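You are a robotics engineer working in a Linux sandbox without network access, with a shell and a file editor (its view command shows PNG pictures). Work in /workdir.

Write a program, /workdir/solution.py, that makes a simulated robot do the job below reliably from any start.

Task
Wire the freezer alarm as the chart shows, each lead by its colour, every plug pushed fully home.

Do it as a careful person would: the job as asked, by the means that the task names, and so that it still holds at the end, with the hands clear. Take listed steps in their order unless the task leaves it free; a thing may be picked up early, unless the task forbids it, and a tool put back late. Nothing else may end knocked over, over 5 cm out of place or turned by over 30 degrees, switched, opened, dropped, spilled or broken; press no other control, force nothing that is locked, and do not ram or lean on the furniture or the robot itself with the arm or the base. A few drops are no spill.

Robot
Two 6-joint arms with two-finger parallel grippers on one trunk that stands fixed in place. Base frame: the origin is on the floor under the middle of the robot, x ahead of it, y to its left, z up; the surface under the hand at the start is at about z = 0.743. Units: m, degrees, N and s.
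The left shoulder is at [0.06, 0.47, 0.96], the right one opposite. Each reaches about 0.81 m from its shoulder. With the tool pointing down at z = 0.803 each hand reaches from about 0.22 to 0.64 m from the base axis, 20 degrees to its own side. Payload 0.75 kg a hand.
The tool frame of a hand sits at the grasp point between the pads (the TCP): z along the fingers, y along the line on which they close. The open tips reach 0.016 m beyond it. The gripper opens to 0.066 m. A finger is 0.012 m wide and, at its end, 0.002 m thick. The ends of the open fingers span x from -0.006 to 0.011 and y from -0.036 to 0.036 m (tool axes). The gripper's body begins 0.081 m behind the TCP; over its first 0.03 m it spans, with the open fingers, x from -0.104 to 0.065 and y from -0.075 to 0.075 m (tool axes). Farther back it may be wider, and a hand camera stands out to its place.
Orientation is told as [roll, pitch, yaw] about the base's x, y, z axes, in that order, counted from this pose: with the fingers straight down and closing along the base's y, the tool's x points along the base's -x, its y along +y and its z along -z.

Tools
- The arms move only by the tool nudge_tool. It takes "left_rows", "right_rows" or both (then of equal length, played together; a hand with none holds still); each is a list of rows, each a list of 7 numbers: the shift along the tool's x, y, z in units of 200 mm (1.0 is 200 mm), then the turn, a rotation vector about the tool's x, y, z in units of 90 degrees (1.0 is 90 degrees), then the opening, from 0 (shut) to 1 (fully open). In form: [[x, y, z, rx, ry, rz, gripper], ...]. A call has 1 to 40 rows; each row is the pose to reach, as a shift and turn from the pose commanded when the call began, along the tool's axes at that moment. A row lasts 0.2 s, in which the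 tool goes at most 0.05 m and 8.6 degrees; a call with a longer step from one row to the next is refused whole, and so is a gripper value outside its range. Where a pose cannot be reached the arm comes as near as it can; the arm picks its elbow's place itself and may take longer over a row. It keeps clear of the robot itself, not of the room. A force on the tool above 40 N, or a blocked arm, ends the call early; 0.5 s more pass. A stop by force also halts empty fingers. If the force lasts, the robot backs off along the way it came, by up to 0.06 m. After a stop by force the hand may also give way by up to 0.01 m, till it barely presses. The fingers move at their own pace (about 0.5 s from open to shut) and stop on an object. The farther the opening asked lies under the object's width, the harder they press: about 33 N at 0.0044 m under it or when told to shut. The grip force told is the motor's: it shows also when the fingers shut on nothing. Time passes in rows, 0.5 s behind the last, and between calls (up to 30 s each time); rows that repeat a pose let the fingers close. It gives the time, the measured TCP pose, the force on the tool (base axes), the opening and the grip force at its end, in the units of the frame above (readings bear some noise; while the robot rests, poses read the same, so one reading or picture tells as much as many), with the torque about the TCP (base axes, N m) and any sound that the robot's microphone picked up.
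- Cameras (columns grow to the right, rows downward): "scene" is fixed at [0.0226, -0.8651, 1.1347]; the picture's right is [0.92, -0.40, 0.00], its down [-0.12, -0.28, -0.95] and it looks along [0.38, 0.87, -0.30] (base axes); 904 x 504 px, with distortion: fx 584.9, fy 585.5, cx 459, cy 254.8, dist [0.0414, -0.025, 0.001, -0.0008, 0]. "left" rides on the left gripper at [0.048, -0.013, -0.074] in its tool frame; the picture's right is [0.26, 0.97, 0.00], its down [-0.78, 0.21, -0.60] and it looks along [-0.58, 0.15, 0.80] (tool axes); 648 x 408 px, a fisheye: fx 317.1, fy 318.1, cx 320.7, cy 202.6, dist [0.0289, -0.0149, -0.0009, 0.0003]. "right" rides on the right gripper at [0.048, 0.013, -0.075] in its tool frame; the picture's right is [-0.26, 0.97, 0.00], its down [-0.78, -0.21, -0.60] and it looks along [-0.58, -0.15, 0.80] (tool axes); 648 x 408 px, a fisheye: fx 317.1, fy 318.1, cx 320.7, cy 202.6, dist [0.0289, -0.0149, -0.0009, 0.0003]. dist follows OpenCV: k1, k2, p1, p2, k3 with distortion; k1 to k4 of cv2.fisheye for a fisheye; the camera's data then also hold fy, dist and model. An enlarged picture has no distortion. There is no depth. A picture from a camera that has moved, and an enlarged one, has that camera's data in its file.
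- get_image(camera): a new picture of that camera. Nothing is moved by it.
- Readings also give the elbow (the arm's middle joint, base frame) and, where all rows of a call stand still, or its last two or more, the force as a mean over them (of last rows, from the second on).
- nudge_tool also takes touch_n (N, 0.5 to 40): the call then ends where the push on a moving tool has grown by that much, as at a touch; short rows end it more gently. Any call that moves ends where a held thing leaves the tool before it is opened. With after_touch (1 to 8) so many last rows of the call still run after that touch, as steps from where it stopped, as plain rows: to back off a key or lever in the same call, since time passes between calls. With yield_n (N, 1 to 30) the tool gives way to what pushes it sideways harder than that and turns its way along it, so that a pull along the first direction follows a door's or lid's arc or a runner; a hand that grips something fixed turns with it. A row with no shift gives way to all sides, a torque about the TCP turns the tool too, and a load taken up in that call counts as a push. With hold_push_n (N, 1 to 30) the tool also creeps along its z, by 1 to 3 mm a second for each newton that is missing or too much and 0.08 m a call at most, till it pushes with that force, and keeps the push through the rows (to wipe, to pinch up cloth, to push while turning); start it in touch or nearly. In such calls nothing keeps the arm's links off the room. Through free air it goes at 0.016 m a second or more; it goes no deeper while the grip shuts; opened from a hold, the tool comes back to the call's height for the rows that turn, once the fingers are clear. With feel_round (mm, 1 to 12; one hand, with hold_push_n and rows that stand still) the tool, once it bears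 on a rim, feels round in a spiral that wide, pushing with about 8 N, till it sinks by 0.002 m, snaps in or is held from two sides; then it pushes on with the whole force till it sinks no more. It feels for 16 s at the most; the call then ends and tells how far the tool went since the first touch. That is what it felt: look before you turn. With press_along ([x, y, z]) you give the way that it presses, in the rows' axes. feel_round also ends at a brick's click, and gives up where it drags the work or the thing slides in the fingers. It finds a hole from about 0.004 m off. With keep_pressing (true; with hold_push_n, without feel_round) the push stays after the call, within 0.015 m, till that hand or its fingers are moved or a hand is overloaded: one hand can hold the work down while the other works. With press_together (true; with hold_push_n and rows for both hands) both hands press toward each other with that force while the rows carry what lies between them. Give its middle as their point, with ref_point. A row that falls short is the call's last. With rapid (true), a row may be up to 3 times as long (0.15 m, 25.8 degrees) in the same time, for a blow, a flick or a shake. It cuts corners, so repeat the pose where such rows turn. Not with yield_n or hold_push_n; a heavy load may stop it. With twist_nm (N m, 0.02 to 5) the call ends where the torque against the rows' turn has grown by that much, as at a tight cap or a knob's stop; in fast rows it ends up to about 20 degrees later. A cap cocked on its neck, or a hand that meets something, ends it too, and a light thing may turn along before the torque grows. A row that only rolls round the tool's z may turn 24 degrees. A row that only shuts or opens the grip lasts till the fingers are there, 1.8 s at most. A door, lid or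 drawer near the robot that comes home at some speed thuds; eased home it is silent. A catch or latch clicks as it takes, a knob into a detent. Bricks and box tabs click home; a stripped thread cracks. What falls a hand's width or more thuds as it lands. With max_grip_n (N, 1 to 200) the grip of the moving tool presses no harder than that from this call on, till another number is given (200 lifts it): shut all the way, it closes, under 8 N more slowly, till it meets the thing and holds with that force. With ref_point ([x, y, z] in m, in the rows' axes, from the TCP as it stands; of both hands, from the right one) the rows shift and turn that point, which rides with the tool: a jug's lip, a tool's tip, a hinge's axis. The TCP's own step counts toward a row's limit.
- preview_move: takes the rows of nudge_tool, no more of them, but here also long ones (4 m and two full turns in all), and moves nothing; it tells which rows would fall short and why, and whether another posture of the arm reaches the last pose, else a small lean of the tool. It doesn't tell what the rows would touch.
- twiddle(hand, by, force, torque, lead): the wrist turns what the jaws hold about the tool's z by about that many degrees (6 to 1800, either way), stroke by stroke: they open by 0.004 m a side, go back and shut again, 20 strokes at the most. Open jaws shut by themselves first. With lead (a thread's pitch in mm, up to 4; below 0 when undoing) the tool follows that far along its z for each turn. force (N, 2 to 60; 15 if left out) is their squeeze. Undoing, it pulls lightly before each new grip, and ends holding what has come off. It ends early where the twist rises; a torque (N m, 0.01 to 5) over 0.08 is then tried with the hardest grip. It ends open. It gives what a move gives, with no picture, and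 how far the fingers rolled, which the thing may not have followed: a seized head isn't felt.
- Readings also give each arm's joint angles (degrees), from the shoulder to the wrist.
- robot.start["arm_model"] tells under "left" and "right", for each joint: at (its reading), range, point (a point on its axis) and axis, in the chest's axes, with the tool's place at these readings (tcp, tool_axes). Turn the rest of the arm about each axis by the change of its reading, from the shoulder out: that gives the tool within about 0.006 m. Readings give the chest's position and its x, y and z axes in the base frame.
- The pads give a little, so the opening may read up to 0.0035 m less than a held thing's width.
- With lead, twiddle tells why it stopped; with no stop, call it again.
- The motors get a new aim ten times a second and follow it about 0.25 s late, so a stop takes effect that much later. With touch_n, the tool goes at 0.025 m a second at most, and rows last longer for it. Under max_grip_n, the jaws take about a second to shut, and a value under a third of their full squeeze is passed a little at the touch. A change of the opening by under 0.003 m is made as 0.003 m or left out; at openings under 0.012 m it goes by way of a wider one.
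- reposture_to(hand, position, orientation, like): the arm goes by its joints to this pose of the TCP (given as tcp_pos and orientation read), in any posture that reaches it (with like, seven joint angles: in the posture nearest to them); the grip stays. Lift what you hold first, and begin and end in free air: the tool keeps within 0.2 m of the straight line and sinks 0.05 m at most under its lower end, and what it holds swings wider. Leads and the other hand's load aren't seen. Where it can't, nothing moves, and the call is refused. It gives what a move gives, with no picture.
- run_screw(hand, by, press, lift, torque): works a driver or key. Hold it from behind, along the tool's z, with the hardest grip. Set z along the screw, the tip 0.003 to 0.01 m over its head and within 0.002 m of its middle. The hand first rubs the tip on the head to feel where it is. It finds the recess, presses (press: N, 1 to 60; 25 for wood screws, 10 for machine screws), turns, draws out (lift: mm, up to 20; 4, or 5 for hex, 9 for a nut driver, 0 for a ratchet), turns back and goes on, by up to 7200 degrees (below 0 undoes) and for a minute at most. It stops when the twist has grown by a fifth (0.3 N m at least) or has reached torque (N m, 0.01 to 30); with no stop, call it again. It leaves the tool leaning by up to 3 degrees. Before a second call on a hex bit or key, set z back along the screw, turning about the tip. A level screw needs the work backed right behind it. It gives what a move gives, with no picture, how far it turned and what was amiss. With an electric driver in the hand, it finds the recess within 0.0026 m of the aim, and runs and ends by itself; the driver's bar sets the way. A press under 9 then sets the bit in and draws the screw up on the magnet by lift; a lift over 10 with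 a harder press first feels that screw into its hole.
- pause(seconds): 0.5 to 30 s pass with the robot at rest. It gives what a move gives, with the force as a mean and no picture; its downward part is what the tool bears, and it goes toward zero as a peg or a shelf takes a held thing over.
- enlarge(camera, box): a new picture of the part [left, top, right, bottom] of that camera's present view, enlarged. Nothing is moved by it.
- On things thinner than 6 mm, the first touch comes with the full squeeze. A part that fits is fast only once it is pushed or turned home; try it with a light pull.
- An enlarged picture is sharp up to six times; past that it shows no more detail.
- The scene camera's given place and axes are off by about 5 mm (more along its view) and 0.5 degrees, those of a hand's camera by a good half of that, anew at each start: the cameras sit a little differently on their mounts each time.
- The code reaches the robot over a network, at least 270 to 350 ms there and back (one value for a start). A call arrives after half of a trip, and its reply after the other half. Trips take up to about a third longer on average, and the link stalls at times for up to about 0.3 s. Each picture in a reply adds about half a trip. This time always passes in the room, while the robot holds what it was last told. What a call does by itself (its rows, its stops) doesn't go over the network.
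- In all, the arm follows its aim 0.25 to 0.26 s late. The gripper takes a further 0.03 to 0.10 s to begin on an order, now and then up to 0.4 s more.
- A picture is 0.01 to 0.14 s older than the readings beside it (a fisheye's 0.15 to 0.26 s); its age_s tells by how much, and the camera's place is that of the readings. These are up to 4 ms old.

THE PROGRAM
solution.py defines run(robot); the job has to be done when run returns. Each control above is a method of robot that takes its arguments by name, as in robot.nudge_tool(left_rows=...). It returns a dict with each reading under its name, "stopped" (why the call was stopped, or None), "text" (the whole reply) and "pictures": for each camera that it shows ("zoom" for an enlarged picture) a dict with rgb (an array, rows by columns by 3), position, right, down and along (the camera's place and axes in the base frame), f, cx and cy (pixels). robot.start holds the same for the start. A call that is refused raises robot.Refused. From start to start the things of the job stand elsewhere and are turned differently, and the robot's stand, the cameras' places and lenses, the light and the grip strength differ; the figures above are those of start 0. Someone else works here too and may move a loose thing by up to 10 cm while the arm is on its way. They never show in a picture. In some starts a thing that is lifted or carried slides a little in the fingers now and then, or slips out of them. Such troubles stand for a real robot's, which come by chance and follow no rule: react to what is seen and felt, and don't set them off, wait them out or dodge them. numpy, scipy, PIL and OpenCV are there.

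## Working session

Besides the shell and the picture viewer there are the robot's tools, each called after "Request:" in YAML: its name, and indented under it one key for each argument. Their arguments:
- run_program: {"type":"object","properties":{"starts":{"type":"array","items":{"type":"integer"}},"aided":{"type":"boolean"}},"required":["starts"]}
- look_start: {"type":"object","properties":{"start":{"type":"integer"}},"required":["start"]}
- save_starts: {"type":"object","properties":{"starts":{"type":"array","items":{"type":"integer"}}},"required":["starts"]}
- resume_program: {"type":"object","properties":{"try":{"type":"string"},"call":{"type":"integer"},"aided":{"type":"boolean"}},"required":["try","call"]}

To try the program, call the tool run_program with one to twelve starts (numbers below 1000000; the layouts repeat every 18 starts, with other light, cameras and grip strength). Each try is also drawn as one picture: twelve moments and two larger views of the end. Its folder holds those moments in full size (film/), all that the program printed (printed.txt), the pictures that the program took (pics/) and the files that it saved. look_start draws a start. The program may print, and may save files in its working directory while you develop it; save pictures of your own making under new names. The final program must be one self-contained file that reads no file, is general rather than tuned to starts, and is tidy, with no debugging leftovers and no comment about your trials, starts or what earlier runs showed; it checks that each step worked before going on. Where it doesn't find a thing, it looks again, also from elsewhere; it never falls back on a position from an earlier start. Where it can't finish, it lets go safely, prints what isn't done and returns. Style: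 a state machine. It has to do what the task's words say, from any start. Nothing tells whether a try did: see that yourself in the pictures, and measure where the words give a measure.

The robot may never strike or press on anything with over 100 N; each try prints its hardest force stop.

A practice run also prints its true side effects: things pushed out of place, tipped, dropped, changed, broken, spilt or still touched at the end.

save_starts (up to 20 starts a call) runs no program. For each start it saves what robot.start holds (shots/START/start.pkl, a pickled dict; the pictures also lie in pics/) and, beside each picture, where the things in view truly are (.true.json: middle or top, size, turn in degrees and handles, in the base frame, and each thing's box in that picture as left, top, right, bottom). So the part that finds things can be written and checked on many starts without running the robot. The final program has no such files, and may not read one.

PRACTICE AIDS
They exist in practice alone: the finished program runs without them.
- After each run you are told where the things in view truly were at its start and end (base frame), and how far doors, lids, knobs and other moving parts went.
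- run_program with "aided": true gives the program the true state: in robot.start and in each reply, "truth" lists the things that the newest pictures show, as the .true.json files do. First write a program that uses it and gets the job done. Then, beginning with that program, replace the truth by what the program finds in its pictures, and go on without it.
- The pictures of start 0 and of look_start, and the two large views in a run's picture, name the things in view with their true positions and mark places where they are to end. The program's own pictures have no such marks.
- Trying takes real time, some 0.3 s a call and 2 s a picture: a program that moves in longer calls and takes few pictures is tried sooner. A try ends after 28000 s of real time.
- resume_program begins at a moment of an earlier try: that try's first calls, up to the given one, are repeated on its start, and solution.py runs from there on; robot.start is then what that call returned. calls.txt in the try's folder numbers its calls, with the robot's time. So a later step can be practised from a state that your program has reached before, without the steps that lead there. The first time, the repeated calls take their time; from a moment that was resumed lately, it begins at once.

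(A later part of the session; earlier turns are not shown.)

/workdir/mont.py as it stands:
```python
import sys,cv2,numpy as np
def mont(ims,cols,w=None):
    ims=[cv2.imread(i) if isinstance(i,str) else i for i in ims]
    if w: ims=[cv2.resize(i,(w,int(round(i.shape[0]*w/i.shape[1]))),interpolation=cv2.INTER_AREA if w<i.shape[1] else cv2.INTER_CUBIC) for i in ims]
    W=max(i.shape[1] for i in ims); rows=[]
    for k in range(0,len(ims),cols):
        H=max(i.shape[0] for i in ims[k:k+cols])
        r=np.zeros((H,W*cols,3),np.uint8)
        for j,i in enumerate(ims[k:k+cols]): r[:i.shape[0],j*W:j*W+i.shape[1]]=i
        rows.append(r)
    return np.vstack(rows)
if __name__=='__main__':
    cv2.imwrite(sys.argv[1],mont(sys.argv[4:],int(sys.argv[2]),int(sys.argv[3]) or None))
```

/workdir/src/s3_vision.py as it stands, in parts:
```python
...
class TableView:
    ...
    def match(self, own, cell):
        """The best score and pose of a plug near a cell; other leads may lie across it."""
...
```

Request:
run_program:
  starts: [1,2,3,4,5,6]
  aided: true

```text
start 1: the program ran to its end; ended at 1049 s after 707 calls; force stops 0; side effects: none; picture: runs/026_start1/film.png
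truly, at the start (base frame, m): green lead middle [0.375, -0.113, 0.739]; green plug middle [0.304, 0.131, 0.741], turned -163.0 degrees; green plug middle [0.429, -0.361, 0.741], turned 13.0 degrees; yellow lead middle [0.376, 0.101, 0.737]; yellow plug middle [0.352, 0.314, 0.741], turned 9.0 degrees; yellow plug middle [0.397, -0.112, 0.741], turned -174.0 degrees; purple lead middle [0.447, -0.026, 0.737]; purple plug middle [0.453, 0.228, 0.741], turned -1.0 degrees; purple plug middle [0.444, -0.28, 0.741], turned 179.0 degrees; orange lead middle [0.28, 0.132, 0.737]; orange plug middle [0.247, 0.434, 0.741], turned 6.0 degrees; orange plug middle [0.312, -0.17, 0.741], turned -174.0 degrees; red lead middle [0.339, -0.082, 0.737]; red plug middle [0.316, 0.162, 0.741], turned 22.0 degrees; red plug middle [0.317, -0.332, 0.741], turned 175.0 degrees
truly, at the end (base frame, m): green lead middle [0.413, -0.08, 0.756]; green plug middle [0.518, 0.06, 0.779], turned 94.0 degrees; green plug middle [0.539, -0.209, 0.779], turned 94.0 degrees; yellow lead middle [0.414, 0.082, 0.755]; yellow plug middle [0.509, 0.19, 0.779], turned -86.0 degrees; yellow plug middle [0.522, 0.015, 0.779], turned -85.0 degrees; purple lead middle [0.446, -0.133, 0.759]; purple plug middle [0.525, -0.029, 0.779], turned -86.0 degrees; purple plug middle [0.546, -0.308, 0.779], turned -86.0 degrees; orange lead middle [0.393, 0.117, 0.753]; orange plug middle [0.498, 0.33, 0.779], turned -86.0 degrees; orange plug middle [0.529, -0.074, 0.779], turned -86.0 degrees; red lead middle [0.429, -0.27, 0.757]; red plug middle [0.529, -0.119, 0.78], turned -86.0 degrees; red plug middle [0.551, -0.408, 0.78], turned -87.0 degrees
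66 SEATED the LAMP box [ 0.77  0.32  0.   -0.    0.   -0.24]
#666 STATE scan
#666 STATE inspect
#669 STATE check
#670 labels 220 support 0.99 moved [ 0.32  0.61 -0.05  0.02 -0.01 -0.02]
#670 plug yellow support 0.63 filled 1.00 moved [ 3.17  0.26  0.    0.   -0.   -0.14]
#670 SEATED the WHITE FREEZER box [ 1.17  0.26  0.    0.   -0.   -0.14]
#670 STATE inspect
#673 STATE check
#674 labels 90 support 0.91 moved [ 0.41  0.63  0.05 -0.02 -0.   -0.01]
#674 plug green support 0.52 filled 1.00 moved [ 2.93 -0.05 -0.    0.   -0.   -0.16]
#674 SEATED the alarm's A [ 0.93 -0.05 -0.    0.   -0.   -0.16]
#674 STATE inspect
#678 STATE check
#679 labels 45 support 0.95 moved [-0.   -0.31 -0.57 -0.01 -0.01  0.01]
#679 plug yellow support 0.60 filled 1.00 moved [ 2.93  0.04 -0.   -0.   -0.    0.58]
#679 SEATED the alarm's B [ 0.93  0.04 -0.   -0.   -0.    0.58]
#679 STATE inspect
#682 STATE check
#683 labels 0 support 0.95 moved [-0.13  0.    0.19 -0.03 -0.    0.  ]
#683 plug purple support 0.53 filled 1.00 moved [ 2.54  0.05 -0.    0.01 -0.   -0.51]
#683 SEATED the alarm's BELL [ 0.54  0.05 -0.    0.01 -0.   -0.51]
#683 STATE inspect
#686 STATE check
#687 labels -45 support 0.87 moved [ 0.19  0.55 -0.02 -0.01 -0.01  0.01]
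#687 plug orange support 0.67 filled 1.00 moved [ 2.75  0.12 -0.   -0.   -0.   -0.25]
#687 SEATED the alarm's LAMP [ 0.75  0.12 -0.   -0.   -0.   -0.25]
#687 STATE inspect
#690 STATE check
#691 labels -90 support 0.91 moved [ 0.07  0.02  0.11 -0.   -0.   -0.  ]
#691 plug red support 0.80 filled 1.00 moved [ 4.3   0.15 -0.   -0.   -0.    0.09]
#691 SEATED the alarm's DC IN [ 2.3   0.15 -0.   -0.   -0.    0.09]
#691 STATE inspect
#694 STATE check
#695 labels -180 support 0.99 moved [ 0.15  0.29  0.01  0.   -0.    0.  ]
#695 plug green support 0.86 filled 1.00 moved [ 2.68 -0.01  0.    0.01  0.   -0.18]
#695 SEATED the BLACK FREEZER box [ 0.68 -0.01  0.    0.01  0.   -0.18]
#695 STATE inspect
#698 STATE check
#699 labels -280 support 0.97 moved [ 0.59  0.59  0.17 -0.04 -0.01  0.02]
#699 plug purple support 0.65 filled 1.00 moved [ 2.34 -0.01  0.    0.01  0.   -0.66]
#699 SEATED the BELL box [ 0.34 -0.01  0.    0.01  0.   -0.66]
#699 STATE inspect
#702 STATE check
#703 labels -380 support 1.00 moved [ 0.42  0.52 -0.28  0.   -0.01  0.02]
#703 plug red support 0.47 filled 1.00 moved [ 2.7  -0.08  0.    0.    0.   -0.  ]
#703 SEATED the BATTERY box [ 0.7  -0.08  0.    0.    0.   -0.  ]
#703 STATE inspect
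#703 STATE finish
All plugs are home.
real 1500 cpu 44

start 2: the program ran to its end; ended at 1199 s after 786 calls; force stops 0; side effects: none; picture: runs/026_start2/film.png
truly, at the start (base frame, m): green lead middle [0.381, -0.259, 0.744]; green plug middle [0.378, -0.005, 0.748], turned 1.0 degrees; green plug middle [0.386, -0.513, 0.748], turned -179.0 degrees; yellow lead middle [0.437, -0.058, 0.744]; yellow plug middle [0.443, 0.155, 0.748], turned -1.0 degrees; yellow plug middle [0.432, -0.272, 0.748], turned 179.0 degrees; purple lead middle [0.53, -0.181, 0.744]; purple plug middle [0.526, 0.072, 0.748], turned 1.0 degrees; purple plug middle [0.536, -0.435, 0.748], turned -179.0 degrees; orange lead middle [0.299, -0.086, 0.744]; orange plug middle [0.296, 0.218, 0.748], turned 1.0 degrees; orange plug middle [0.304, -0.39, 0.748], turned -179.0 degrees; red lead middle [0.398, -0.164, 0.744]; red plug middle [0.403, 0.088, 0.748], turned -1.0 degrees; red plug middle [0.393, -0.415, 0.748], turned 179.0 degrees
truly, at the end (base frame, m): green lead middle [0.445, -0.161, 0.762]; green plug middle [0.56, -0.025, 0.787], turned -90.0 degrees; green plug middle [0.561, -0.295, 0.787], turned -90.0 degrees; yellow lead middle [0.457, 0.003, 0.763]; yellow plug middle [0.559, 0.105, 0.786], turned -90.0 degrees; yellow plug middle [0.56, -0.07, 0.787], turned -89.0 degrees; purple lead middle [0.471, -0.214, 0.768]; purple plug middle [0.56, -0.115, 0.786], turned -90.0 degrees; purple plug middle [0.562, -0.394, 0.787], turned -90.0 degrees; orange lead middle [0.439, 0.043, 0.761]; orange plug middle [0.558, 0.245, 0.786], turned -89.0 degrees; orange plug middle [0.56, -0.16, 0.787], turned -90.0 degrees; red lead middle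 [0.448, -0.351, 0.762]; red plug middle [0.557, -0.205, 0.787], turned -89.0 degrees; red plug middle [0.56, -0.495, 0.787], turned -90.0 degrees
.76 w 11.60 press h 0.44 
#746   push 4.00 [11.37 -0.08  0.48] F 8.28 w 11.60 press h 0.26 
#747   push 6.00 [11.49 -0.32  0.95] F 5.02 w 11.60 rock h 0.27 
#748   push 8.00 [11.81 -0.23  0.77] F 10.47 w 11.60 rock h 0.69 
#749   reply ['heard: snap']
#749   push 10.00 [12.61 -0.11  0.92] F 9.07 w 11.60 rock h 0.59 snap
#750   push 12.00 [13.61 -0.16  1.28] F 10.92 w 11.60 rock h 0.70 
#751   push 14.00 [13.95 -0.14  0.95] F 12.83 w 11.60 rock h 0.92 
#751 STATE release
#754 STATE check
#755 labels -280 support 0.99 moved [ 0.27  0.43  0.21 -0.02 -0.01  0.  ]
#755 plug purple support 0.52 filled 1.00 moved [ 3.14 -0.02  0.    0.    0.   -0.24]
#755 SEATED the BELL box [ 1.14 -0.02  0.    0.    0.   -0.24]
#755 STATE inspect
#758 STATE check
#759 labels -380 support 0.99 moved [ 0.15  0.07 -0.15 -0.08 -0.01  0.02]
#759 plug red support 0.46 filled 1.00 moved [ 2.19  0.05  0.   -0.    0.    0.16]
#759 SEATED the BATTERY box [ 0.19  0.05  0.   -0.    0.    0.16]
#759 STATE regrip
#765 plug red support 0.83 filled 1.00 moved [ 0.5  -0.12  1.92 -0.    1.42 -0.57]
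#765 held: tips at [-15.34  -0.03  -5.8 ] tilt 31.42 width 11.60
#765 labels -380 support 0.99 moved [ 0.03 -0.04 -0.14 -0.04 -0.01  0.01]
#765 TIP [ 9.06 -0.27  0.74] was [ 8.46  0.4  -0.76] angles [1.02 0.04]
#765 STATE push
#766   push 2.00 [ 9.52 -0.05  0.67] F 9.32 w 11.60 press h 1.17 
#767   push 4.00 [9.53 0.   0.75] F 10.83 w 11.60 press h 1.06 
#768   push 6.00 [ 9.43 -0.07  0.88] F 7.48 w 11.60 rock h 1.25 
#769   push 8.00 [ 9.56 -0.17  0.53] F 10.11 w 11.60 rock h 1.28 
#770   push 10.00 [ 9.85 -0.39  0.55] F 10.54 w 11.60 rock h 0.99 
#771   push 12.00 [ 9.99 -0.53  0.67] F 13.03 w 11.60 rock h 0.99 
#772   push 14.00 [10.19 -0.41  0.71] F 13.59 w 11.60 rock h 1.11 
#773   push 16.00 [10.31 -0.32  0.7 ] F 16.94 w 11.60 rock h 1.12 
#774   push 18.00 [10.64 -0.11  0.71] F 16.14 w 11.60 rock h 1.05 
#775   push 20.00 [10.93 -0.15  0.87] F 18.72 w 11.60 rock h 1.07 
#776   push 22.00 [11.84 -0.35  0.47] F 19.53 w 11.60 rock h 1.25 
#777   push 24.00 [11.77 -0.18  0.55] F 28.52 w 11.60 press h 0.85 
#778   push 26.00 [13.89 -0.47  0.81] F 22.66 w 11.60 rock h 1.06 
#778 STATE release
#781 STATE check
#782 labels -380 support 0.99 moved [-0.21 -0.14 -0.39 -0.07 -0.01  0.02]
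#782 plug red support 0.44 filled 1.00 moved [ 2.21 -0.04  0.   -0.01  0.    0.22]
#782 SEATED the BATTERY box [ 0.21 -0.04  0.   -0.01  0.    0.22]
#782 STATE inspect
#782 STATE finish
All plugs are home.
real 1648 cpu 45

start 3: the program ran to its end; ended at 1113 s after 745 calls; force stops 0; side effects: none; picture: runs/026_start3/film.png
truly, at the start (base frame, m): green lead middle [0.289, -0.074, 0.745]; green plug middle [0.269, 0.179, 0.749], turned 5.0 degrees; green plug middle [0.31, -0.327, 0.749], turned -175.0 degrees; yellow lead middle [0.412, 0.181, 0.745]; yellow plug middle [0.363, 0.389, 0.749], turned 13.0 degrees; yellow plug middle [0.46, -0.028, 0.749], turned -167.0 degrees; purple lead middle [0.402, -0.042, 0.746]; purple plug middle [0.363, 0.206, 0.749], turned 15.0 degrees; purple plug middle [0.429, -0.292, 0.749], turned -165.0 degrees; orange lead middle [0.253, 0.134, 0.745]; orange plug middle [0.245, 0.438, 0.749], turned 1.0 degrees; orange plug middle [0.26, -0.17, 0.749], turned -179.0 degrees; red lead middle [0.408, -0.049, 0.745]; red plug middle [0.319, 0.185, 0.749], turned 10.0 degrees; red plug middle [0.491, -0.285, 0.749], turned -166.0 degrees
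truly, at the end (base frame, m): green lead middle [0.37, -0.056, 0.762]; green plug middle [0.465, 0.094, 0.787], turned -82.0 degrees; green plug middle [0.504, -0.174, 0.787], turned -82.0 degrees; yellow lead middle [0.361, 0.106, 0.763]; yellow plug middle [0.446, 0.222, 0.787], turned -82.0 degrees; yellow plug middle [0.472, 0.049, 0.787], turned -81.0 degrees; purple lead middle [0.413, -0.117, 0.761]; purple plug middle [0.478, 0.005, 0.788], turned -82.0 degrees; purple plug middle [0.519, -0.272, 0.787], turned -82.0 degrees; orange lead middle [0.337, 0.142, 0.762]; orange plug middle [0.426, 0.361, 0.787], turned -81.0 degrees; orange plug middle [0.485, -0.04, 0.787], turned -82.0 degrees; red lead middle [0.409, -0.254, 0.76]; red plug middle [0.489, -0.085, 0.787], turned -81.0 degrees; red plug middle [0.531, -0.372, 0.787], turned -82.0 degrees
nspect
#706 STATE check
#707 labels -280 support 1.00 moved [ 0.4   0.19  0.2   0.02 -0.01 -0.01]
#707 plug purple support 0.74 filled 1.00 moved [ 2.13  0.03  0.   -0.    0.   -0.64]
#707 SEATED the BELL box [ 0.13  0.03  0.   -0.    0.   -0.64]
#707 STATE inspect
#710 STATE check
#711 labels -280 support 0.99 moved [ 0.11 -0.17 -0.12 -0.01 -0.02  0.  ]
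#711 plug purple support 0.71 filled 1.00 moved [ 2.03  0.01  0.   -0.    0.   -0.49]
#711 SEATED the BELL box [ 0.03  0.01  0.   -0.    0.   -0.49]
#711 STATE regrip
#717 plug purple support 0.72 filled 1.00 moved [-0.36 -0.34  1.39  0.    3.07 -1.43]
#717 held: tips at [-14.34  -0.02  -5.67] tilt 33.06 width 11.70
#717 labels -280 support 0.98 moved [ 0.27 -0.11 -0.01 -0.03 -0.02  0.  ]
#717 TIP [12.3  -0.44 -0.43] was [12.85  0.19 -1.07] angles [ 2.85 -1.82]
#717 STATE push
#718   push 2.00 [12.33 -0.44 -0.41] F 12.48 w 11.70 press h 0.96 
#719   push 4.00 [12.35 -0.42 -0.49] F 10.10 w 11.70 press h 1.08 
#720   push 6.00 [12.53 -0.61 -0.55] F 9.18 w 11.70 rock h 0.96 
#721   push 8.00 [12.51 -0.51 -0.38] F 8.97 w 11.70 rock h 0.89 
#722   push 10.00 [12.85 -0.51 -0.76] F 13.75 w 11.70 rock h 1.01 
#723   push 12.00 [12.84 -0.44 -0.57] F 14.38 w 11.70 rock h 0.72 
#724   push 14.00 [12.95 -0.3  -0.4 ] F 15.00 w 11.70 rock h 0.89 
#725   push 16.00 [13.18 -0.43 -0.07] F 15.59 w 11.70 rock h 1.03 
#726   push 18.00 [13.47 -0.39 -0.22] F 19.31 w 11.70 rock h 1.43 
#727   push 20.00 [13.59 -0.27 -0.08] F 19.17 w 11.70 rock h 1.24 
#728   push 22.00 [14.16 -0.35 -0.43] F 19.85 w 11.70 rock h 1.34 
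#729   push 24.00 [14.41 -0.28 -0.4 ] F 20.36 w 11.70 rock h 0.94 
#730   push 26.00 [14.81 -0.4  -0.37] F 23.02 w 11.70 rock h 1.06 
#731   push 28.00 [16.38  0.04 -0.14] F 22.04 w 11.70 rock h 1.04 
#732   push 28.00 [16.71  0.06 -0.43] F 32.37 w 11.70 press h 1.17 
#733   push 30.00 [17.12  0.06 -0.31] F 26.97 w 11.70 rock h 1.01 
#733 STATE release
#736 STATE check
#737 labels -280 support 0.98 moved [ 0.16 -0.22 -0.13 -0.01 -0.02  0.  ]
#737 plug purple support 0.63 filled 1.00 moved [ 2.61 -0.05  0.    0.    0.   -0.1 ]
#737 SEATED the BELL box [ 0.61 -0.05  0.    0.    0.   -0.1 ]
#737 STATE inspect
#740 STATE check
#741 labels -380 support 1.00 moved [ 0.29 -0.15  0.15  0.02 -0.01  0.  ]
#741 plug red support 0.60 filled 1.00 moved [ 2.58 -0.22  0.    0.    0.    0.36]
#741 SEATED the BATTERY box [ 0.58 -0.22  0.    0.    0.    0.36]
#741 STATE inspect
#741 STATE finish
All plugs are home.
real 1531 cpu 49

start 4: the program ran to its end; ended at 1165 s after 774 calls; force stops 1, the hardest at 40 N; side effects: none; picture: runs/026_start4/film.png
truly, at the start (base frame, m): green lead middle [0.282, -0.104, 0.752]; green plug middle [0.332, 0.145, 0.756], turned -11.0 degrees; green plug middle [0.233, -0.354, 0.756], turned 169.0 degrees; yellow lead middle [0.416, 0.17, 0.752]; yellow plug middle [0.444, 0.382, 0.756], turned -8.0 degrees; yellow plug middle [0.387, -0.042, 0.756], turned 172.0 degrees; purple lead middle [0.382, 0.036, 0.752]; purple plug middle [0.382, 0.289, 0.756], turned 0.0 degrees; purple plug middle [0.379, -0.218, 0.756], turned 178.0 degrees; orange lead middle [0.341, 0.115, 0.752]; orange plug middle [0.38, 0.416, 0.756], turned -7.0 degrees; orange plug middle [0.302, -0.187, 0.756], turned 173.0 degrees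; red lead middle [0.352, -0.133, 0.752]; red plug middle [0.395, 0.114, 0.756], turned -13.0 degrees; red plug middle [0.311, -0.382, 0.756], turned 170.0 degrees
truly, at the end (base frame, m): green lead middle [0.397, -0.019, 0.771]; green plug middle [0.541, 0.082, 0.794], turned -103.0 degrees; green plug middle [0.478, -0.181, 0.794], turned -103.0 degrees; yellow lead middle [0.449, 0.15, 0.771]; yellow plug middle [0.571, 0.208, 0.795], turned -104.0 degrees; yellow plug middle [0.53, 0.038, 0.794], turned -103.0 degrees; purple lead middle [0.379, -0.129, 0.766]; purple plug middle [0.52, -0.006, 0.794], turned -103.0 degrees; purple plug middle [0.455, -0.278, 0.794], turned -103.0 degrees; orange lead middle [0.44, 0.176, 0.767]; orange plug middle [0.603, 0.344, 0.794], turned -103.0 degrees; orange plug middle [0.509, -0.049, 0.794], turned -104.0 degrees; red lead middle [0.359, -0.2, 0.771]; red plug middle [0.497, -0.093, 0.794], turned -103.0 degrees; red plug middle [0.43, -0.375, 0.794], turned -104.0 degrees
sh 6.00 [15.31 -0.98  0.08] F 9.63 w 11.60 rock h -0.58 
#739   push 8.00 [15.71 -1.28  0.45] F 11.54 w 11.60 rock h -0.91 
#740   push 10.00 [15.99 -1.38  0.31] F 10.26 w 11.60 rock h -0.59 
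#741   push 12.00 [16.54 -1.38  0.18] F 13.02 w 11.60 rock h -0.63 
#742   push 14.00 [16.95 -1.84  0.36] F 13.23 w 11.60 rock h -0.82 
#743   push 16.00 [17.67 -2.14  0.44] F 16.64 w 11.60 rock h -0.69 
#744   push 18.00 [17.75 -2.3   0.43] F 19.67 w 11.60 press h -0.60 
#745   push 20.00 [18.21 -1.91  0.64] F 17.49 w 11.60 rock h -0.60 
#746   push 22.00 [18.62 -1.97  0.87] F 17.60 w 11.60 rock h -0.38 
#747   push 24.00 [19.16 -2.06  0.86] F 18.86 w 11.60 rock h -0.25 
#748   push 26.00 [19.55 -2.21  1.16] F 19.70 w 11.60 rock h -0.26 
#749   reply ['stopped in row 6 (right hand): the force on the tool passed its limit at 40 N (the readings are from after the stop); the commanded pose is now the measured one']
push: the right arm was stopped in row 6 (right hand): the force on the tool passed its limit at 40 N (the readings are from after the stop); the commanded pose is now the measured one
#749 STATE recover
#749 STATE release
#752 STATE check
#753 labels -45 support 0.90 moved [-0.15 -0.24  0.34 -0.01 -0.01 -0.  ]
#753 plug orange support 0.75 filled 1.00 moved [ 2.62  0.14 -0.   -0.01 -0.   -0.12]
#753 SEATED the alarm's LAMP [ 0.62  0.14 -0.   -0.01 -0.   -0.12]
#753 STATE inspect
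#757 STATE check
#758 labels -90 support 0.90 moved [ 0.08  0.26 -0.02 -0.    0.   -0.  ]
#758 plug red support 0.71 filled 1.00 moved [ 2.85  0.03 -0.   -0.01 -0.   -0.13]
#758 SEATED the alarm's DC IN [ 0.85  0.03 -0.   -0.01 -0.   -0.13]
#758 STATE inspect
#761 STATE check
#762 labels -180 support 1.00 moved [ 0.43  0.05  0.02  0.02 -0.01  0.01]
#762 plug green support 0.97 filled 1.00 moved [ 2.76 -0.04  0.    0.    0.   -0.23]
#762 SEATED the BLACK FREEZER box [ 0.76 -0.04  0.    0.    0.   -0.23]
#762 STATE inspect
#765 STATE check
#766 labels -280 support 1.00 moved [ 0.81 -0.01  0.32 -0.04 -0.02  0.03]
#766 plug purple support 0.97 filled 1.00 moved [ 2.41 -0.06  0.    0.    0.   -0.01]
#766 SEATED the BELL box [ 0.41 -0.06  0.    0.    0.   -0.01]
#766 STATE inspect
#769 STATE check
#770 labels -380 support 0.99 moved [ 0.81  0.23  0.21 -0.03 -0.    0.04]
#770 plug red support 0.78 filled 1.00 moved [ 2.92 -0.15  0.    0.    0.   -0.25]
#770 SEATED the BATTERY box [ 0.92 -0.15  0.    0.    0.   -0.25]
#770 STATE inspect
#770 STATE finish
All plugs are home.
real 1632 cpu 48

start 5: the program ran to its end; ended at 1170 s after 786 calls; force stops 0; side effects: none; picture: runs/026_start5/film.png
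truly, at the start (base frame, m): green lead middle [0.344, -0.165, 0.733]; green plug middle [0.33, 0.089, 0.737], turned 3.0 degrees; green plug middle [0.362, -0.418, 0.737], turned -176.0 degrees; yellow lead middle [0.451, 0.107, 0.733]; yellow plug middle [0.472, 0.32, 0.737], turned -6.0 degrees; yellow plug middle [0.43, -0.106, 0.737], turned 174.0 degrees; purple lead middle [0.481, -0.073, 0.733]; purple plug middle [0.488, 0.181, 0.737], turned -1.0 degrees; purple plug middle [0.477, -0.327, 0.737], turned 179.0 degrees; orange lead middle [0.316, -0.022, 0.733]; orange plug middle [0.323, 0.282, 0.737], turned -1.0 degrees; orange plug middle [0.31, -0.326, 0.737], turned 179.0 degrees; red lead middle [0.423, -0.143, 0.733]; red plug middle [0.412, 0.108, 0.737], turned 3.0 degrees; red plug middle [0.434, -0.395, 0.737], turned -177.0 degrees
truly, at the end (base frame, m): green lead middle [0.416, -0.042, 0.751]; green plug middle [0.536, 0.09, 0.776], turned -91.0 degrees; green plug middle [0.53, -0.18, 0.776], turned -91.0 degrees; yellow lead middle [0.452, 0.104, 0.752]; yellow plug middle [0.539, 0.22, 0.775], turned -91.0 degrees; yellow plug middle [0.535, 0.045, 0.776], turned -92.0 degrees; purple lead middle [0.424, -0.122, 0.748]; purple plug middle [0.534, 0.0, 0.775], turned -92.0 degrees; purple plug middle [0.527, -0.28, 0.776], turned -92.0 degrees; orange lead middle [0.418, 0.161, 0.75]; orange plug middle [0.543, 0.36, 0.776], turned -91.0 degrees; orange plug middle [0.533, -0.045, 0.776], turned -92.0 degrees; red lead middle [0.415, -0.232, 0.751]; red plug middle [0.529, -0.09, 0.776], turned -92.0 degrees; red plug middle [0.523, -0.38, 0.776], turned -91.0 degrees
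.78  0.02  0.   -0.    0.   -0.12]
#745 STATE inspect
#748 STATE check
#749 labels -280 support 1.00 moved [ 0.2   0.13 -0.11 -0.03 -0.02  0.02]
#749 plug purple support 0.87 filled 1.00 moved [ 2.17  0.01  0.   -0.01  0.   -0.28]
#749 SEATED the BELL box [ 0.17  0.01  0.   -0.01  0.   -0.28]
#749 STATE inspect
#752 STATE check
#753 labels -280 support 1.00 moved [ 0.08  0.07  0.   -0.03 -0.02  0.01]
#753 plug purple support 0.88 filled 1.00 moved [ 2.12  0.02  0.   -0.01  0.   -0.31]
#753 SEATED the BELL box [ 0.12  0.02  0.   -0.01  0.   -0.31]
#753 STATE regrip
#759 plug purple support 0.97 filled 1.00 moved [-0.55  0.23  0.3   0.    0.12  0.66]
#759 held: tips at [-14.43  -0.06  -3.83] tilt 30.12 width 11.80
#759 labels -280 support 1.00 moved [ 0.4  -0.11 -0.03 -0.05 -0.02  0.02]
#759 TIP [12.9   0.13  0.95] was [13.76 -0.45  0.64] angles [0.05 0.26]
#759 STATE push
#760   push 2.00 [12.83  0.52  0.99] F 7.10 w 11.80 press h 0.97 
#761   push 4.00 [12.82  0.42  1.14] F 9.51 w 11.80 press h 1.07 
#762   push 6.00 [12.9   0.62  1.42] F 6.12 w 11.80 rock h 1.26 
#763   push 8.00 [13.2   0.65  1.06] F 10.50 w 11.80 rock h 1.45 
#764   push 10.00 [13.17  0.83  1.21] F 9.39 w 11.80 rock h 1.15 
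#765   push 12.00 [13.6   0.79  1.21] F 13.71 w 11.80 rock h 1.34 
#766   push 14.00 [13.77  0.99  1.18] F 14.25 w 11.80 rock h 1.25 
#767   push 16.00 [14.3   0.96  1.11] F 16.74 w 11.80 rock h 1.23 
#768   push 18.00 [14.56  1.    1.03] F 15.10 w 11.80 rock h 1.15 
#769   push 20.00 [15.27  1.09  0.94] F 16.22 w 11.80 rock h 1.13 
#770   push 22.00 [15.37  1.2   0.85] F 26.14 w 11.80 press h 1.04 
#771   push 24.00 [16.4   1.18  1.15] F 19.41 w 11.80 rock h 0.94 
#772   push 26.00 [16.59  1.29  0.97] F 27.90 w 11.80 press h 1.16 
#773   push 28.00 [17.08  1.19  1.  ] F 26.08 w 11.80 rock h 1.06 
#774   push 30.00 [20.01  1.26  1.7 ] F 22.48 w 11.80 rock h 1.05 
#774 STATE release
#776   TIGHT PATH 3.86
#777 STATE check
#778 labels -280 support 1.00 moved [ 0.24 -0.03 -0.01 -0.03 -0.02  0.02]
#778 plug purple support 0.81 filled 1.00 moved [ 2.86 -0.01  0.    0.    0.   -0.19]
#778 SEATED the BELL box [ 0.86 -0.01  0.    0.    0.   -0.19]
#778 STATE inspect
#781 STATE check
#782 labels -380 support 1.00 moved [ 0.63  0.37  0.45 -0.02 -0.01  0.02]
#782 plug red support 0.56 filled 1.00 moved [ 2.78 -0.05  0.    0.01  0.    0.06]
#782 SEATED the BATTERY box [ 0.78 -0.05  0.    0.01  0.    0.06]
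#782 STATE inspect
#782 STATE finish
All plugs are home.
real 1596 cpu 52

start 6: the program ran to its end; ended at 1494 s after 960 calls; force stops 1, the hardest at 46 N; side effects: none; picture: runs/026_start6/film.png
truly, at the start (base frame, m): green lead middle [0.452, 0.012, 0.749]; green plug middle [0.449, 0.264, 0.753], turned -1.0 degrees; green plug middle [0.466, -0.239, 0.753], turned 177.0 degrees; yellow lead middle [0.381, 0.135, 0.749]; yellow plug middle [0.385, 0.349, 0.753], turned -6.0 degrees; yellow plug middle [0.388, -0.079, 0.753], turned -178.0 degrees; purple lead middle [0.427, -0.152, 0.751]; purple plug middle [0.497, 0.088, 0.753], turned -26.0 degrees; purple plug middle [0.386, -0.403, 0.753], turned 167.0 degrees; orange lead middle [0.325, 0.169, 0.749]; orange plug middle [0.397, 0.465, 0.753], turned -15.0 degrees; orange plug middle [0.254, -0.126, 0.753], turned 166.0 degrees; red lead middle [0.337, -0.046, 0.75]; red plug middle [0.274, 0.193, 0.753], turned 32.0 degrees; red plug middle [0.354, -0.297, 0.753], turned -178.0 degrees; wiring chart middle [0.77, -0.085, 0.927], turned -95.0 degrees
truly, at the end (base frame, m): green lead middle [0.395, -0.043, 0.765]; green plug middle [0.519, 0.084, 0.791], turned -93.0 degrees; green plug middle [0.505, -0.185, 0.791], turned -93.0 degrees; yellow lead middle [0.414, 0.134, 0.77]; yellow plug middle [0.526, 0.214, 0.791], turned -93.0 degrees; yellow plug middle [0.514, 0.039, 0.792], turned -93.0 degrees; purple lead middle [0.399, -0.117, 0.769]; purple plug middle [0.514, -0.006, 0.791], turned -93.0 degrees; purple plug middle [0.499, -0.285, 0.791], turned -93.0 degrees; orange lead middle [0.486, 0.118, 0.787]; orange plug middle [0.533, 0.354,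 0.791], turned 88.0 degrees; orange plug middle [0.512, -0.051, 0.791], turned 87.0 degrees; red lead middle [0.389, -0.235, 0.767]; red plug middle [0.507, -0.095, 0.791], turned -93.0 degrees; red plug middle [0.492, -0.385, 0.791], turned -93.0 degrees
 moved [ 0.05  0.26  0.1   0.01 -0.   -0.  ]
#921 plug green support 0.66 filled 1.00 moved [ 3.05  0.02  0.    0.    0.   -0.15]
#921 SEATED the BLACK FREEZER box [ 1.05  0.02  0.    0.    0.   -0.15]
#921 STATE inspect
#924 STATE check
#925 labels -280 support 0.94 moved [ 0.18  0.13  0.16 -0.03 -0.01  0.01]
#925 plug purple support 0.59 filled 1.00 moved [ 2.15  0.08  0.    0.01  0.   -0.58]
#925 SEATED the BELL box [ 0.15  0.08  0.    0.01  0.   -0.58]
#925 STATE regrip
#931 plug purple support 0.86 filled 1.00 moved [-1.31  0.04  1.49  0.    1.79 -0.28]
#931 held: tips at [-13.51  -0.1   -5.42] tilt 31.79 width 11.50
#931 labels -280 support 0.95 moved [ 0.13  0.18  0.04 -0.03 -0.01  0.01]
#931 TIP [12.   -0.13  0.42] was [13.27 -0.06 -0.76] angles [ 1.91 -0.73]
#931 STATE push
#932   push 2.00 [12.51 -0.28  0.38] F 9.73 w 11.50 press h 1.35 
#933   push 4.00 [12.58 -0.39  0.32] F 11.36 w 11.50 press h 1.37 
#934   push 6.00 [12.52 -0.41  0.11] F 6.22 w 11.50 rock h 1.36 
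#935   push 8.00 [12.69 -0.48  1.08] F 7.03 w 11.50 rock h 0.99 
#936   push 10.00 [13.06 -0.27  0.33] F 11.71 w 11.50 rock h 1.97 
#937   push 12.00 [13.18 -0.28  0.43] F 10.21 w 11.50 rock h 1.26 
#938   push 14.00 [13.25 -0.36  0.85] F 11.39 w 11.50 rock h 1.37 
#939   push 16.00 [13.6  -0.45  0.49] F 15.12 w 11.50 rock h 1.69 
#940   push 18.00 [13.65 -0.52  0.52] F 16.73 w 11.50 rock h 1.37 
#941   push 20.00 [13.95 -0.62  0.56] F 16.64 w 11.50 rock h 1.45 
#942   push 22.00 [14.63 -0.82  0.75] F 16.28 w 11.50 rock h 1.55 
#943   push 24.00 [14.74 -0.78  0.56] F 24.55 w 11.50 press h 1.58 
#944   push 26.00 [15.95 -0.67  0.31] F 20.22 w 11.50 rock h 1.54 
#944 STATE release
#947 STATE check
#948 labels -280 support 0.96 moved [-0.17  0.56  0.4  -0.03 -0.   -0.  ]
#948 plug purple support 0.53 filled 1.00 moved [2.19 0.07 0.   0.   0.   0.39]
#948 SEATED the BELL box [0.19 0.07 0.   0.   0.   0.39]
#948 STATE inspect
#951 STATE check
#952 labels -280 support 0.94 moved [ 0.18  0.11  0.25 -0.03 -0.    0.01]
#952 plug purple support 0.58 filled 1.00 moved [2.44 0.03 0.   0.01 0.   0.22]
#952 SEATED the BELL box [0.44 0.03 0.   0.01 0.   0.22]
#952 STATE inspect
#955 STATE check
#956 labels -380 support 0.98 moved [ 0.26  0.11  0.42 -0.06 -0.01  0.01]
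#956 plug red support 0.40 filled 1.00 moved [2.36 0.04 0.   0.   0.   0.34]
#956 SEATED the BATTERY box [0.36 0.04 0.   0.   0.   0.34]
#956 STATE inspect
#956 STATE finish
Not done: no plug is home in the alarm's B.
real 2272 cpu 60
```

```bash
cd /workdir; cat > summ.py <<'E'
import sys,re,glob
def summ(d,lo=0,hi=1e9):
    out=[];st='';tip='';push='';snap='';first=False
    sq=lambda s:re.sub(r'\s+',' ',s).replace('[ ','[').replace(' ]',']')
    short=lambda s:s.replace("the ","").replace("alarm's ","").replace(" FREEZER box","").replace(" box","b").replace('right','R').replace('left','L').replace('tilt ','t').replace('roll ','r').replace('along ','a').replace('cost ','c')
    for l in open(d+'/printed.txt'):
        l=l.rstrip(); m=re.match(r'#(\d+) +(.*)',l)
        if not m:
            if l.startswith('  '): continue
            if not l.startswith('The ') and out: out[-1][1]+=' !!'+re.sub(r'in row.*hand\): ','',l)[:80]
            elif not l.startswith('The '): print(l)
            continue
        n,t=int(m[1]),re.sub(r'(\d\.\d)\d',r'\1',sq(m[2]))
        if t.startswith('JOB'): out.append([n,short(re.sub(r'\.\d*','',t[4:]))]); first=True
        elif t.startswith('STATE'):
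            if st=='push' and out: out[-1][1]+=f' | in{tip}{snap} {push}'; snap=push=''
            st=t[6:]
            if st=='inspect' and not out[-1][1].startswith('inspect'): out.append([n,st])
            if st in('regrip',): out[-1][1]+=f' REGRIP#{n}'
        elif t.startswith('TIP'): tip=t[4:t.index(']')+1]
        elif t.startswith('push'):
            v=t.replace('[',' ').split(); push=f'{float(v[1]):.0f}N@{v[2]}'
            if 'snap' in t: snap=' snap'+push
        elif t.startswith('held') and first: v=t.replace('[',' ').replace(']',' ').split(); out[-1][1]+=f' held({v[3]},{v[5]})'+(' W'+v[-1] if float(v[-1])>12.1 else ''); first=False
        elif t.startswith('SEATED'): v=t[t.index('[')+1:-1].split(); out[-1][1]+=f" {short(t[7:t.index(' [')]) if out[-1][1].startswith('inspect') else 'S'}={v[0]}"
        elif ('leant' in t or 'NO BEAR' in t or 'TIGHT PATH 0' in t) and out: out[-1][1]+=f' !!#{n}'+t[:60]
    for n,t in out:
        if lo<=n<=hi and (len(sys.argv)>2 or not re.fullmatch(r'[^!|W]*(WHITE)?[^!|W]*\| [^!|]*snap[^!|]*S=[\d.]*',t)): print(f'#{n}',t)
for d in sorted(glob.glob(f'/workdir/runs/{sys.argv[1]}')): print('==',d); summ(d,*map(int,sys.argv[2:]))
E
python3 summ.py '026_*' | cut -c1-900
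```

```text
== /workdir/runs/026_start1
#55 purple [-113 -241] -100 -> BELLb R t24 r0 a-13 c7 held(-12.5,-2.7) | in[2.4 0.6 0.1] 24N@8.4 S=-8.8 REGRIP#98 | in[5.2 -0.1 0.6] snap12N@13.6 14N@14.0 S=0.7
#128 purple [-92 138] 76 -> BELL R t37 r0 a-13 c26 !!grasp: the purple plug lies too awkwardly for this grip
#305 yellow [-146 -71] -92 -> B R t24 r0 a-13 c34 held(-12.9,-3.) | in[3.7 0.4 -0.8] 24N@13.9 S=-2.3 REGRIP#351 | in[10.3 0.0 0.2] snap12N@13.5 14N@14.3 S=1.2
#429 red [-242 -286] -100 -> BATTERYb R t24 r0 a-13 c10 held(-12.8,-3.0) | in[2.0 0.6 -0.2] 24N@6.8 S=-1.9 REGRIP#472 | in[6.2 -3.4 -4.9] snap16N@12.4 16N@13.1 S=1.5
#603 orange [-255 454] 92 -> LAMPb L t18 r16 a-14 c19 held(-14.7,-0.9) | in[2.7 0.3 -0.9] 24N@14.6 S=-1.9 REGRIP#648 | in[10.2 0.3 0.7] snap12N@13.5 14N@13.9 S=0.7
#666 inspect WHITE=1.1 A=0.9 B=0.9 BELL=0.5 LAMP=0.7 DC IN=2.3 BLACK=0.6 BELLb=0.3 BATTERYb=0.7 !!All plugs are home. !!real 1500 cpu 44
== /workdir/runs/026_start2
#50 purple [-36 -319] -92 -> BELLb R t18 r16 a-14 c19 held(-14.3,-0.7) | in[1.9 -0.4 1.0] 24N@9.7 S=-5.2 REGRIP#94 | in[6.0 0.1 0.7] 26N@12.1 S=-1.3
#126 purple [-52 129] 76 -> BELL R t30 r-16 a-14 c21 held(-13.6,0.2) !!align: the plug has slid in the fingers
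#163 purple [-108 -21] 4 -> BELL R t30 r0 a-13 c4 held(-11.7,-2.9) | in[2.4 -1.0 -0.1] 24N@13.8 S=-1.6 REGRIP#208 | in[12.3 -0.0 0.0] snap20N@15.6 22N@17.5 S=1.6
#400 red [-176 44] 84 -> DC IN R t30 r0 a-13 c7 held(-13.0,-2.5) | in[2.5 0.4 -0.4] 24N@12.1 S=0.5
#453 green [-194 109] 92 -> A R t30 r0 a-13 c16 held(-11.2,-2.5) | in[2.6 0.5 -0.4] 24N@12.7 S=-2.0 REGRIP#499 | in[9.9 0.2 -0.1] 26N@14.9 S=-1.7
#686 inspect LAMPb=0.7 WHITE=0.7 A=-2.1 REGRIP#700 | in[11.5 -0.0 0.1] snap12N@15.5 14N@15.9 A=1.4 B=0.9 BELL=0.5 DC IN=0.3 BLACK=0.4 BELLb=-2.1 REGRIP#738 | in[11.0 -0.0 0.7] snap10N@12.6 14N@13.9 BELLb=1.1 BATTERYb=0.1 REGRIP#759 | in[9.0 -0.2 0.7] 26N@13.8 BATTERYb=0.2 !!All plugs are home. !!real 1648 cpu 45
== /workdir/runs/026_start3
#55 red [-42 -288] -84 -> BATTERYb R t18 r16 a-14 c18 held(-15.3,-0.9) | in[1.6 0.2 -0.8] 24N@9.7 S=-1.4 REGRIP#98 | in[6.6 -0.1 0.6] snap8N@8.6 12N@9.9 S=0.8
#173 yellow [-35 -32] -84 -> B R t-12 r30 a-13 c41 SPOT [-150 -14] -90 held(-15.1,1.8)
#305 purple [-102 -291] -52 -> BELLb R t24 r0 a-13 c7 held(-11.8,-3.0) | in[2.2 -0.3 -0.1] 24N@11.2 S=-2.7 REGRIP#349 | in[8.5 -0.2 -0.0] snap16N@12.8 20N@13.7 S=0.9
#431 orange [-180 462] 84 -> LAMPb L t18 r24 a-14 c25 held(-15.1,0.4) !!align: the plug has slid in the fingers
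#673 inspect LAMPb=0.6 WHITE=0.7 A=0.8 B=0.6 BELL=1.2 LAMP=0.7 DC IN=0.6 BELLb=0.1 BELLb=0.0 REGRIP#711 | in[12.3 -0.4 -0.4] 30N@17.1 BELLb=0.6 BATTERYb=0.5 !!All plugs are home. !!real 1531 cpu 49
== /workdir/runs/026_start4
#260 orange [-246 377] 92 -> LAMPb L t24 r0 a-13 c7 held(-13.2,-3.0) | in[3.2 0.1 -0.0] 24N@12.3 S=-2.9 REGRIP#306 | in[10.0 0.3 0.0] 26N@14.5 S=-0.0
#338 orange [-189 -152] -84 -> LAMP L t37 r0 a-13 c21 held(-10.8,-2.4) | in[2.6 0.8 0.3] 24N@15.5 S=-0.4 REGRIP#384 | in[13.2 0.0 -0.0] snap20N@15.3 24N@16.2 S=0.6
#472 green [-214 -316] -92 -> BLACK R t18 r-16 a-14 c18 held(-14.4,-1.2) | in[2.8 0.4 0.2] 24N@21.2 S=-1.0 REGRIP#519 | in[12.2 0.0 0.4] snap6N@13.9 10N@14.4 S=0.9
#604 yellow [-132 -58] -76 -> B L t30 r0 a-13 c23 !!grasp: the fingers hold no plug
#666 inspect LAMPb=-0.8 REGRIP#670 | in[13.5 0.4 0.3] snap6N@14.6 10N@15.5 LAMPb=1.7 WHITE=-0.3 REGRIP#689 | in[13.5 0.3 0.3] 26N@17.4 WHITE=1.4 A=0.9 BELL=0.3 LAMP=-0.4 LAMP=-0.5 REGRIP#729 !!push: the right arm was stopped the force on the tool passed its limit at 40 N ( | in[14.6 -0.2 0.1] 26N@19.5 LAMP=0.6 DC IN=0.8 BLACK=0.7 BELLb=0.4 BATTERYb=0.9 !!All plugs are home. !!real 1632 cpu 48
== /workdir/runs/026_start5
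#55 purple [-62 -326] -92 -> BELLb R t18 r16 a-14 c21 held(-12.9,-1.0) | in[1.6 0.0 -1.0] 24N@11.2 S=-4.5 REGRIP#100 | in[6.7 0.0 0.5] snap22N@12.6 24N@14.5 S=0.9
#132 purple [-63 140] 76 -> BELL L t24 r-16 a-14 c33 held(-15.4,-0.9) | in[2.5 0.0 -0.2] 24N@15.0 S=-2.1 REGRIP#177 | in[11.2 0.1 0.1] snap16N@14.7 18N@16. S=0.7
#260 yellow [-112 -107] -84 -> B L t37 r0 a-13 c37 !!grasp: the yellow plug lies too awkwardly for this grip
#273 yellow [-112 -107] -84 -> B L t37 r0 a-13 c35 !!grasp: the yellow plug lies too awkwardly for this grip
#286 yellow [-112 -108] -84 -> B R t-12 r-10 a-14 c47 SPOT [-170 -14] -90 held(-13.4,-2.5)
#413 red [-136 47] 84 -> DC IN R t30 r0 a-13 c30 held(-12.2,0.8) !!grasp: the red plug sits badly in the fingers
#594 orange [-231 275] 92 -> LAMPb L t18 r0 a-13 c12 held(-14.0,-3.8) | in[3.0 0.3 0.5] 24N@10.5 S=-3.4 REGRIP#638 | in[10.2 0.5 0.1] snap18N@17.5 18N@18.8 S=1.2
#715 inspect LAMPb=1. WHITE=0.6 A=0.6 B=0.8 BELL=0.5 DC IN=1.3 BLACK=0.7 BELLb=0.1 BELLb=0.1 REGRIP#753 | in[12.9 0.1 0.9] 30N@20.0 BELLb=0.8 BATTERYb=0.7 !!All plugs are home. !!real 1596 cpu 52
== /workdir/runs/026_start6
#55 purple [-37 90] 68 -> BELL L t18 r-24 a-14 c40 held(-15.9,2.0) !!grasp: the purple plug sits badly in the fingers
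#82 purple [-118 69] 44 -> BELL L t30 r0 a-13 c22 held(-11.6,-2.6) | in[4. -0.5 0.0] 24N@13.7 S=-2.1 REGRIP#127 | in[11.7 -0.2 0.3] snap22N@16.6 24N@18.2 S=1.4
#211 green [-48 -232] -92 -> BLACK R t24 r16 a-14 c22 !!grasp: the green plug lies too awkwardly for this grip
#224 green [-48 -232] -92 -> BLACK R t24 r16 a-14 c22 !!grasp: the green plug lies too awkwardly for this grip
#237 green [-48 -232] -92 -> BLACK R t0 r10 a-14 c41 SPOT [-110 -214] -90 held(-14.5,-2.0)
#524 orange [-196 -134] -124 -> LAMP R t18 r24 a-14 c36 held(-15.1,-0.0) | in[1.4 0.3 -0.3] 24N@13.7 S=-2.3 REGRIP#574 | in[12.0 -0.0 0.3] snap14N@14.9 18N@16.2 S=1.3
#673 yellow [-169 -78] -84 -> B L t30 r0 a-13 c24 !!grasp: the yellow plug is not where it was expected !!lay_down: the left arm was stopped the force on the tool passed its limit at 46 
#698 yellow [-216 -71] -92 -> B L t30 r0 a-13 c7 held(-13.4,-2.5) | in[1.9 -0.1 -0.3] 24N@14.5 S=-2.0 REGRIP#743 | in[13.0 0.6 -0.2] 26N@15.9 S=-1.4
#766 inspect LAMPb=0.8 WHITE=0.8 A=0.9 B=-1.6 REGRIP#782 | in[11.7 0.5 -0.1] 30N@16.8 B=-1.2 REGRIP#807 | in[12.1 0.7 -0.1] 26N@18.0 B=-1.8 REGRIP#831 | in[11.1 0.5 0.0] 30N@16.4 B=-1.8 REGRIP#856 | in[11.1 0.5 0.0] 32N@17.4 B=-1.6 BELL=0.5 LAMP=0.9 DC IN=1.0 BLACK=-0.1 REGRIP#899 | in[12.2 0.2 1.] 24N@18.6 BLACK=1.0 BELLb=0.1 REGRIP#925 | in[12. -0.1 0.4] 26N@15.9 BELLb=0.1 BELLb=0.4 BATTERYb=0.3 !!Not done: no plug is home in the alarm's B. !!real 2272 cpu 60
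```

```bash
cd /workdir; grep -E "SEATED.*(WHITE|alarm's LAMP)" runs/026_start4/printed.txt; cd runs/026_start4; python3 ../../mont.py /workdir/tmp/a.png 3 520 $(grep -E "SEATED.*(WHITE)" printed.txt | awk '{printf "fit_%04d_P.jpg ", substr($1,2)}') $(grep -E "SEATED.*(alarm's LAMP)" printed.txt | awk 'NR==2||NR>3{printf "fit_%04d_P.jpg ", substr($1,2)}')
```

```text
#384 SEATED the alarm's LAMP [-0.41  0.15 -0.   -0.   -0.    0.02]
#406 SEATED the alarm's LAMP [ 0.6   0.14 -0.   -0.   -0.   -0.07]
#589 SEATED the WHITE FREEZER box [ 0.63  0.27 -0.   -0.   -0.   -1.07]
#689 SEATED the WHITE FREEZER box [-0.33  0.24  0.   -0.   -0.   -0.06]
#712 SEATED the WHITE FREEZER box [ 1.42  0.24 -0.   -0.   -0.   -0.46]
#724 SEATED the alarm's LAMP [-0.41  0.15 -0.   -0.   -0.   -0.11]
#729 SEATED the alarm's LAMP [-0.55  0.09 -0.   -0.   -0.   -0.32]
#753 SEATED the alarm's LAMP [ 0.62  0.14 -0.   -0.01 -0.   -0.12]
```

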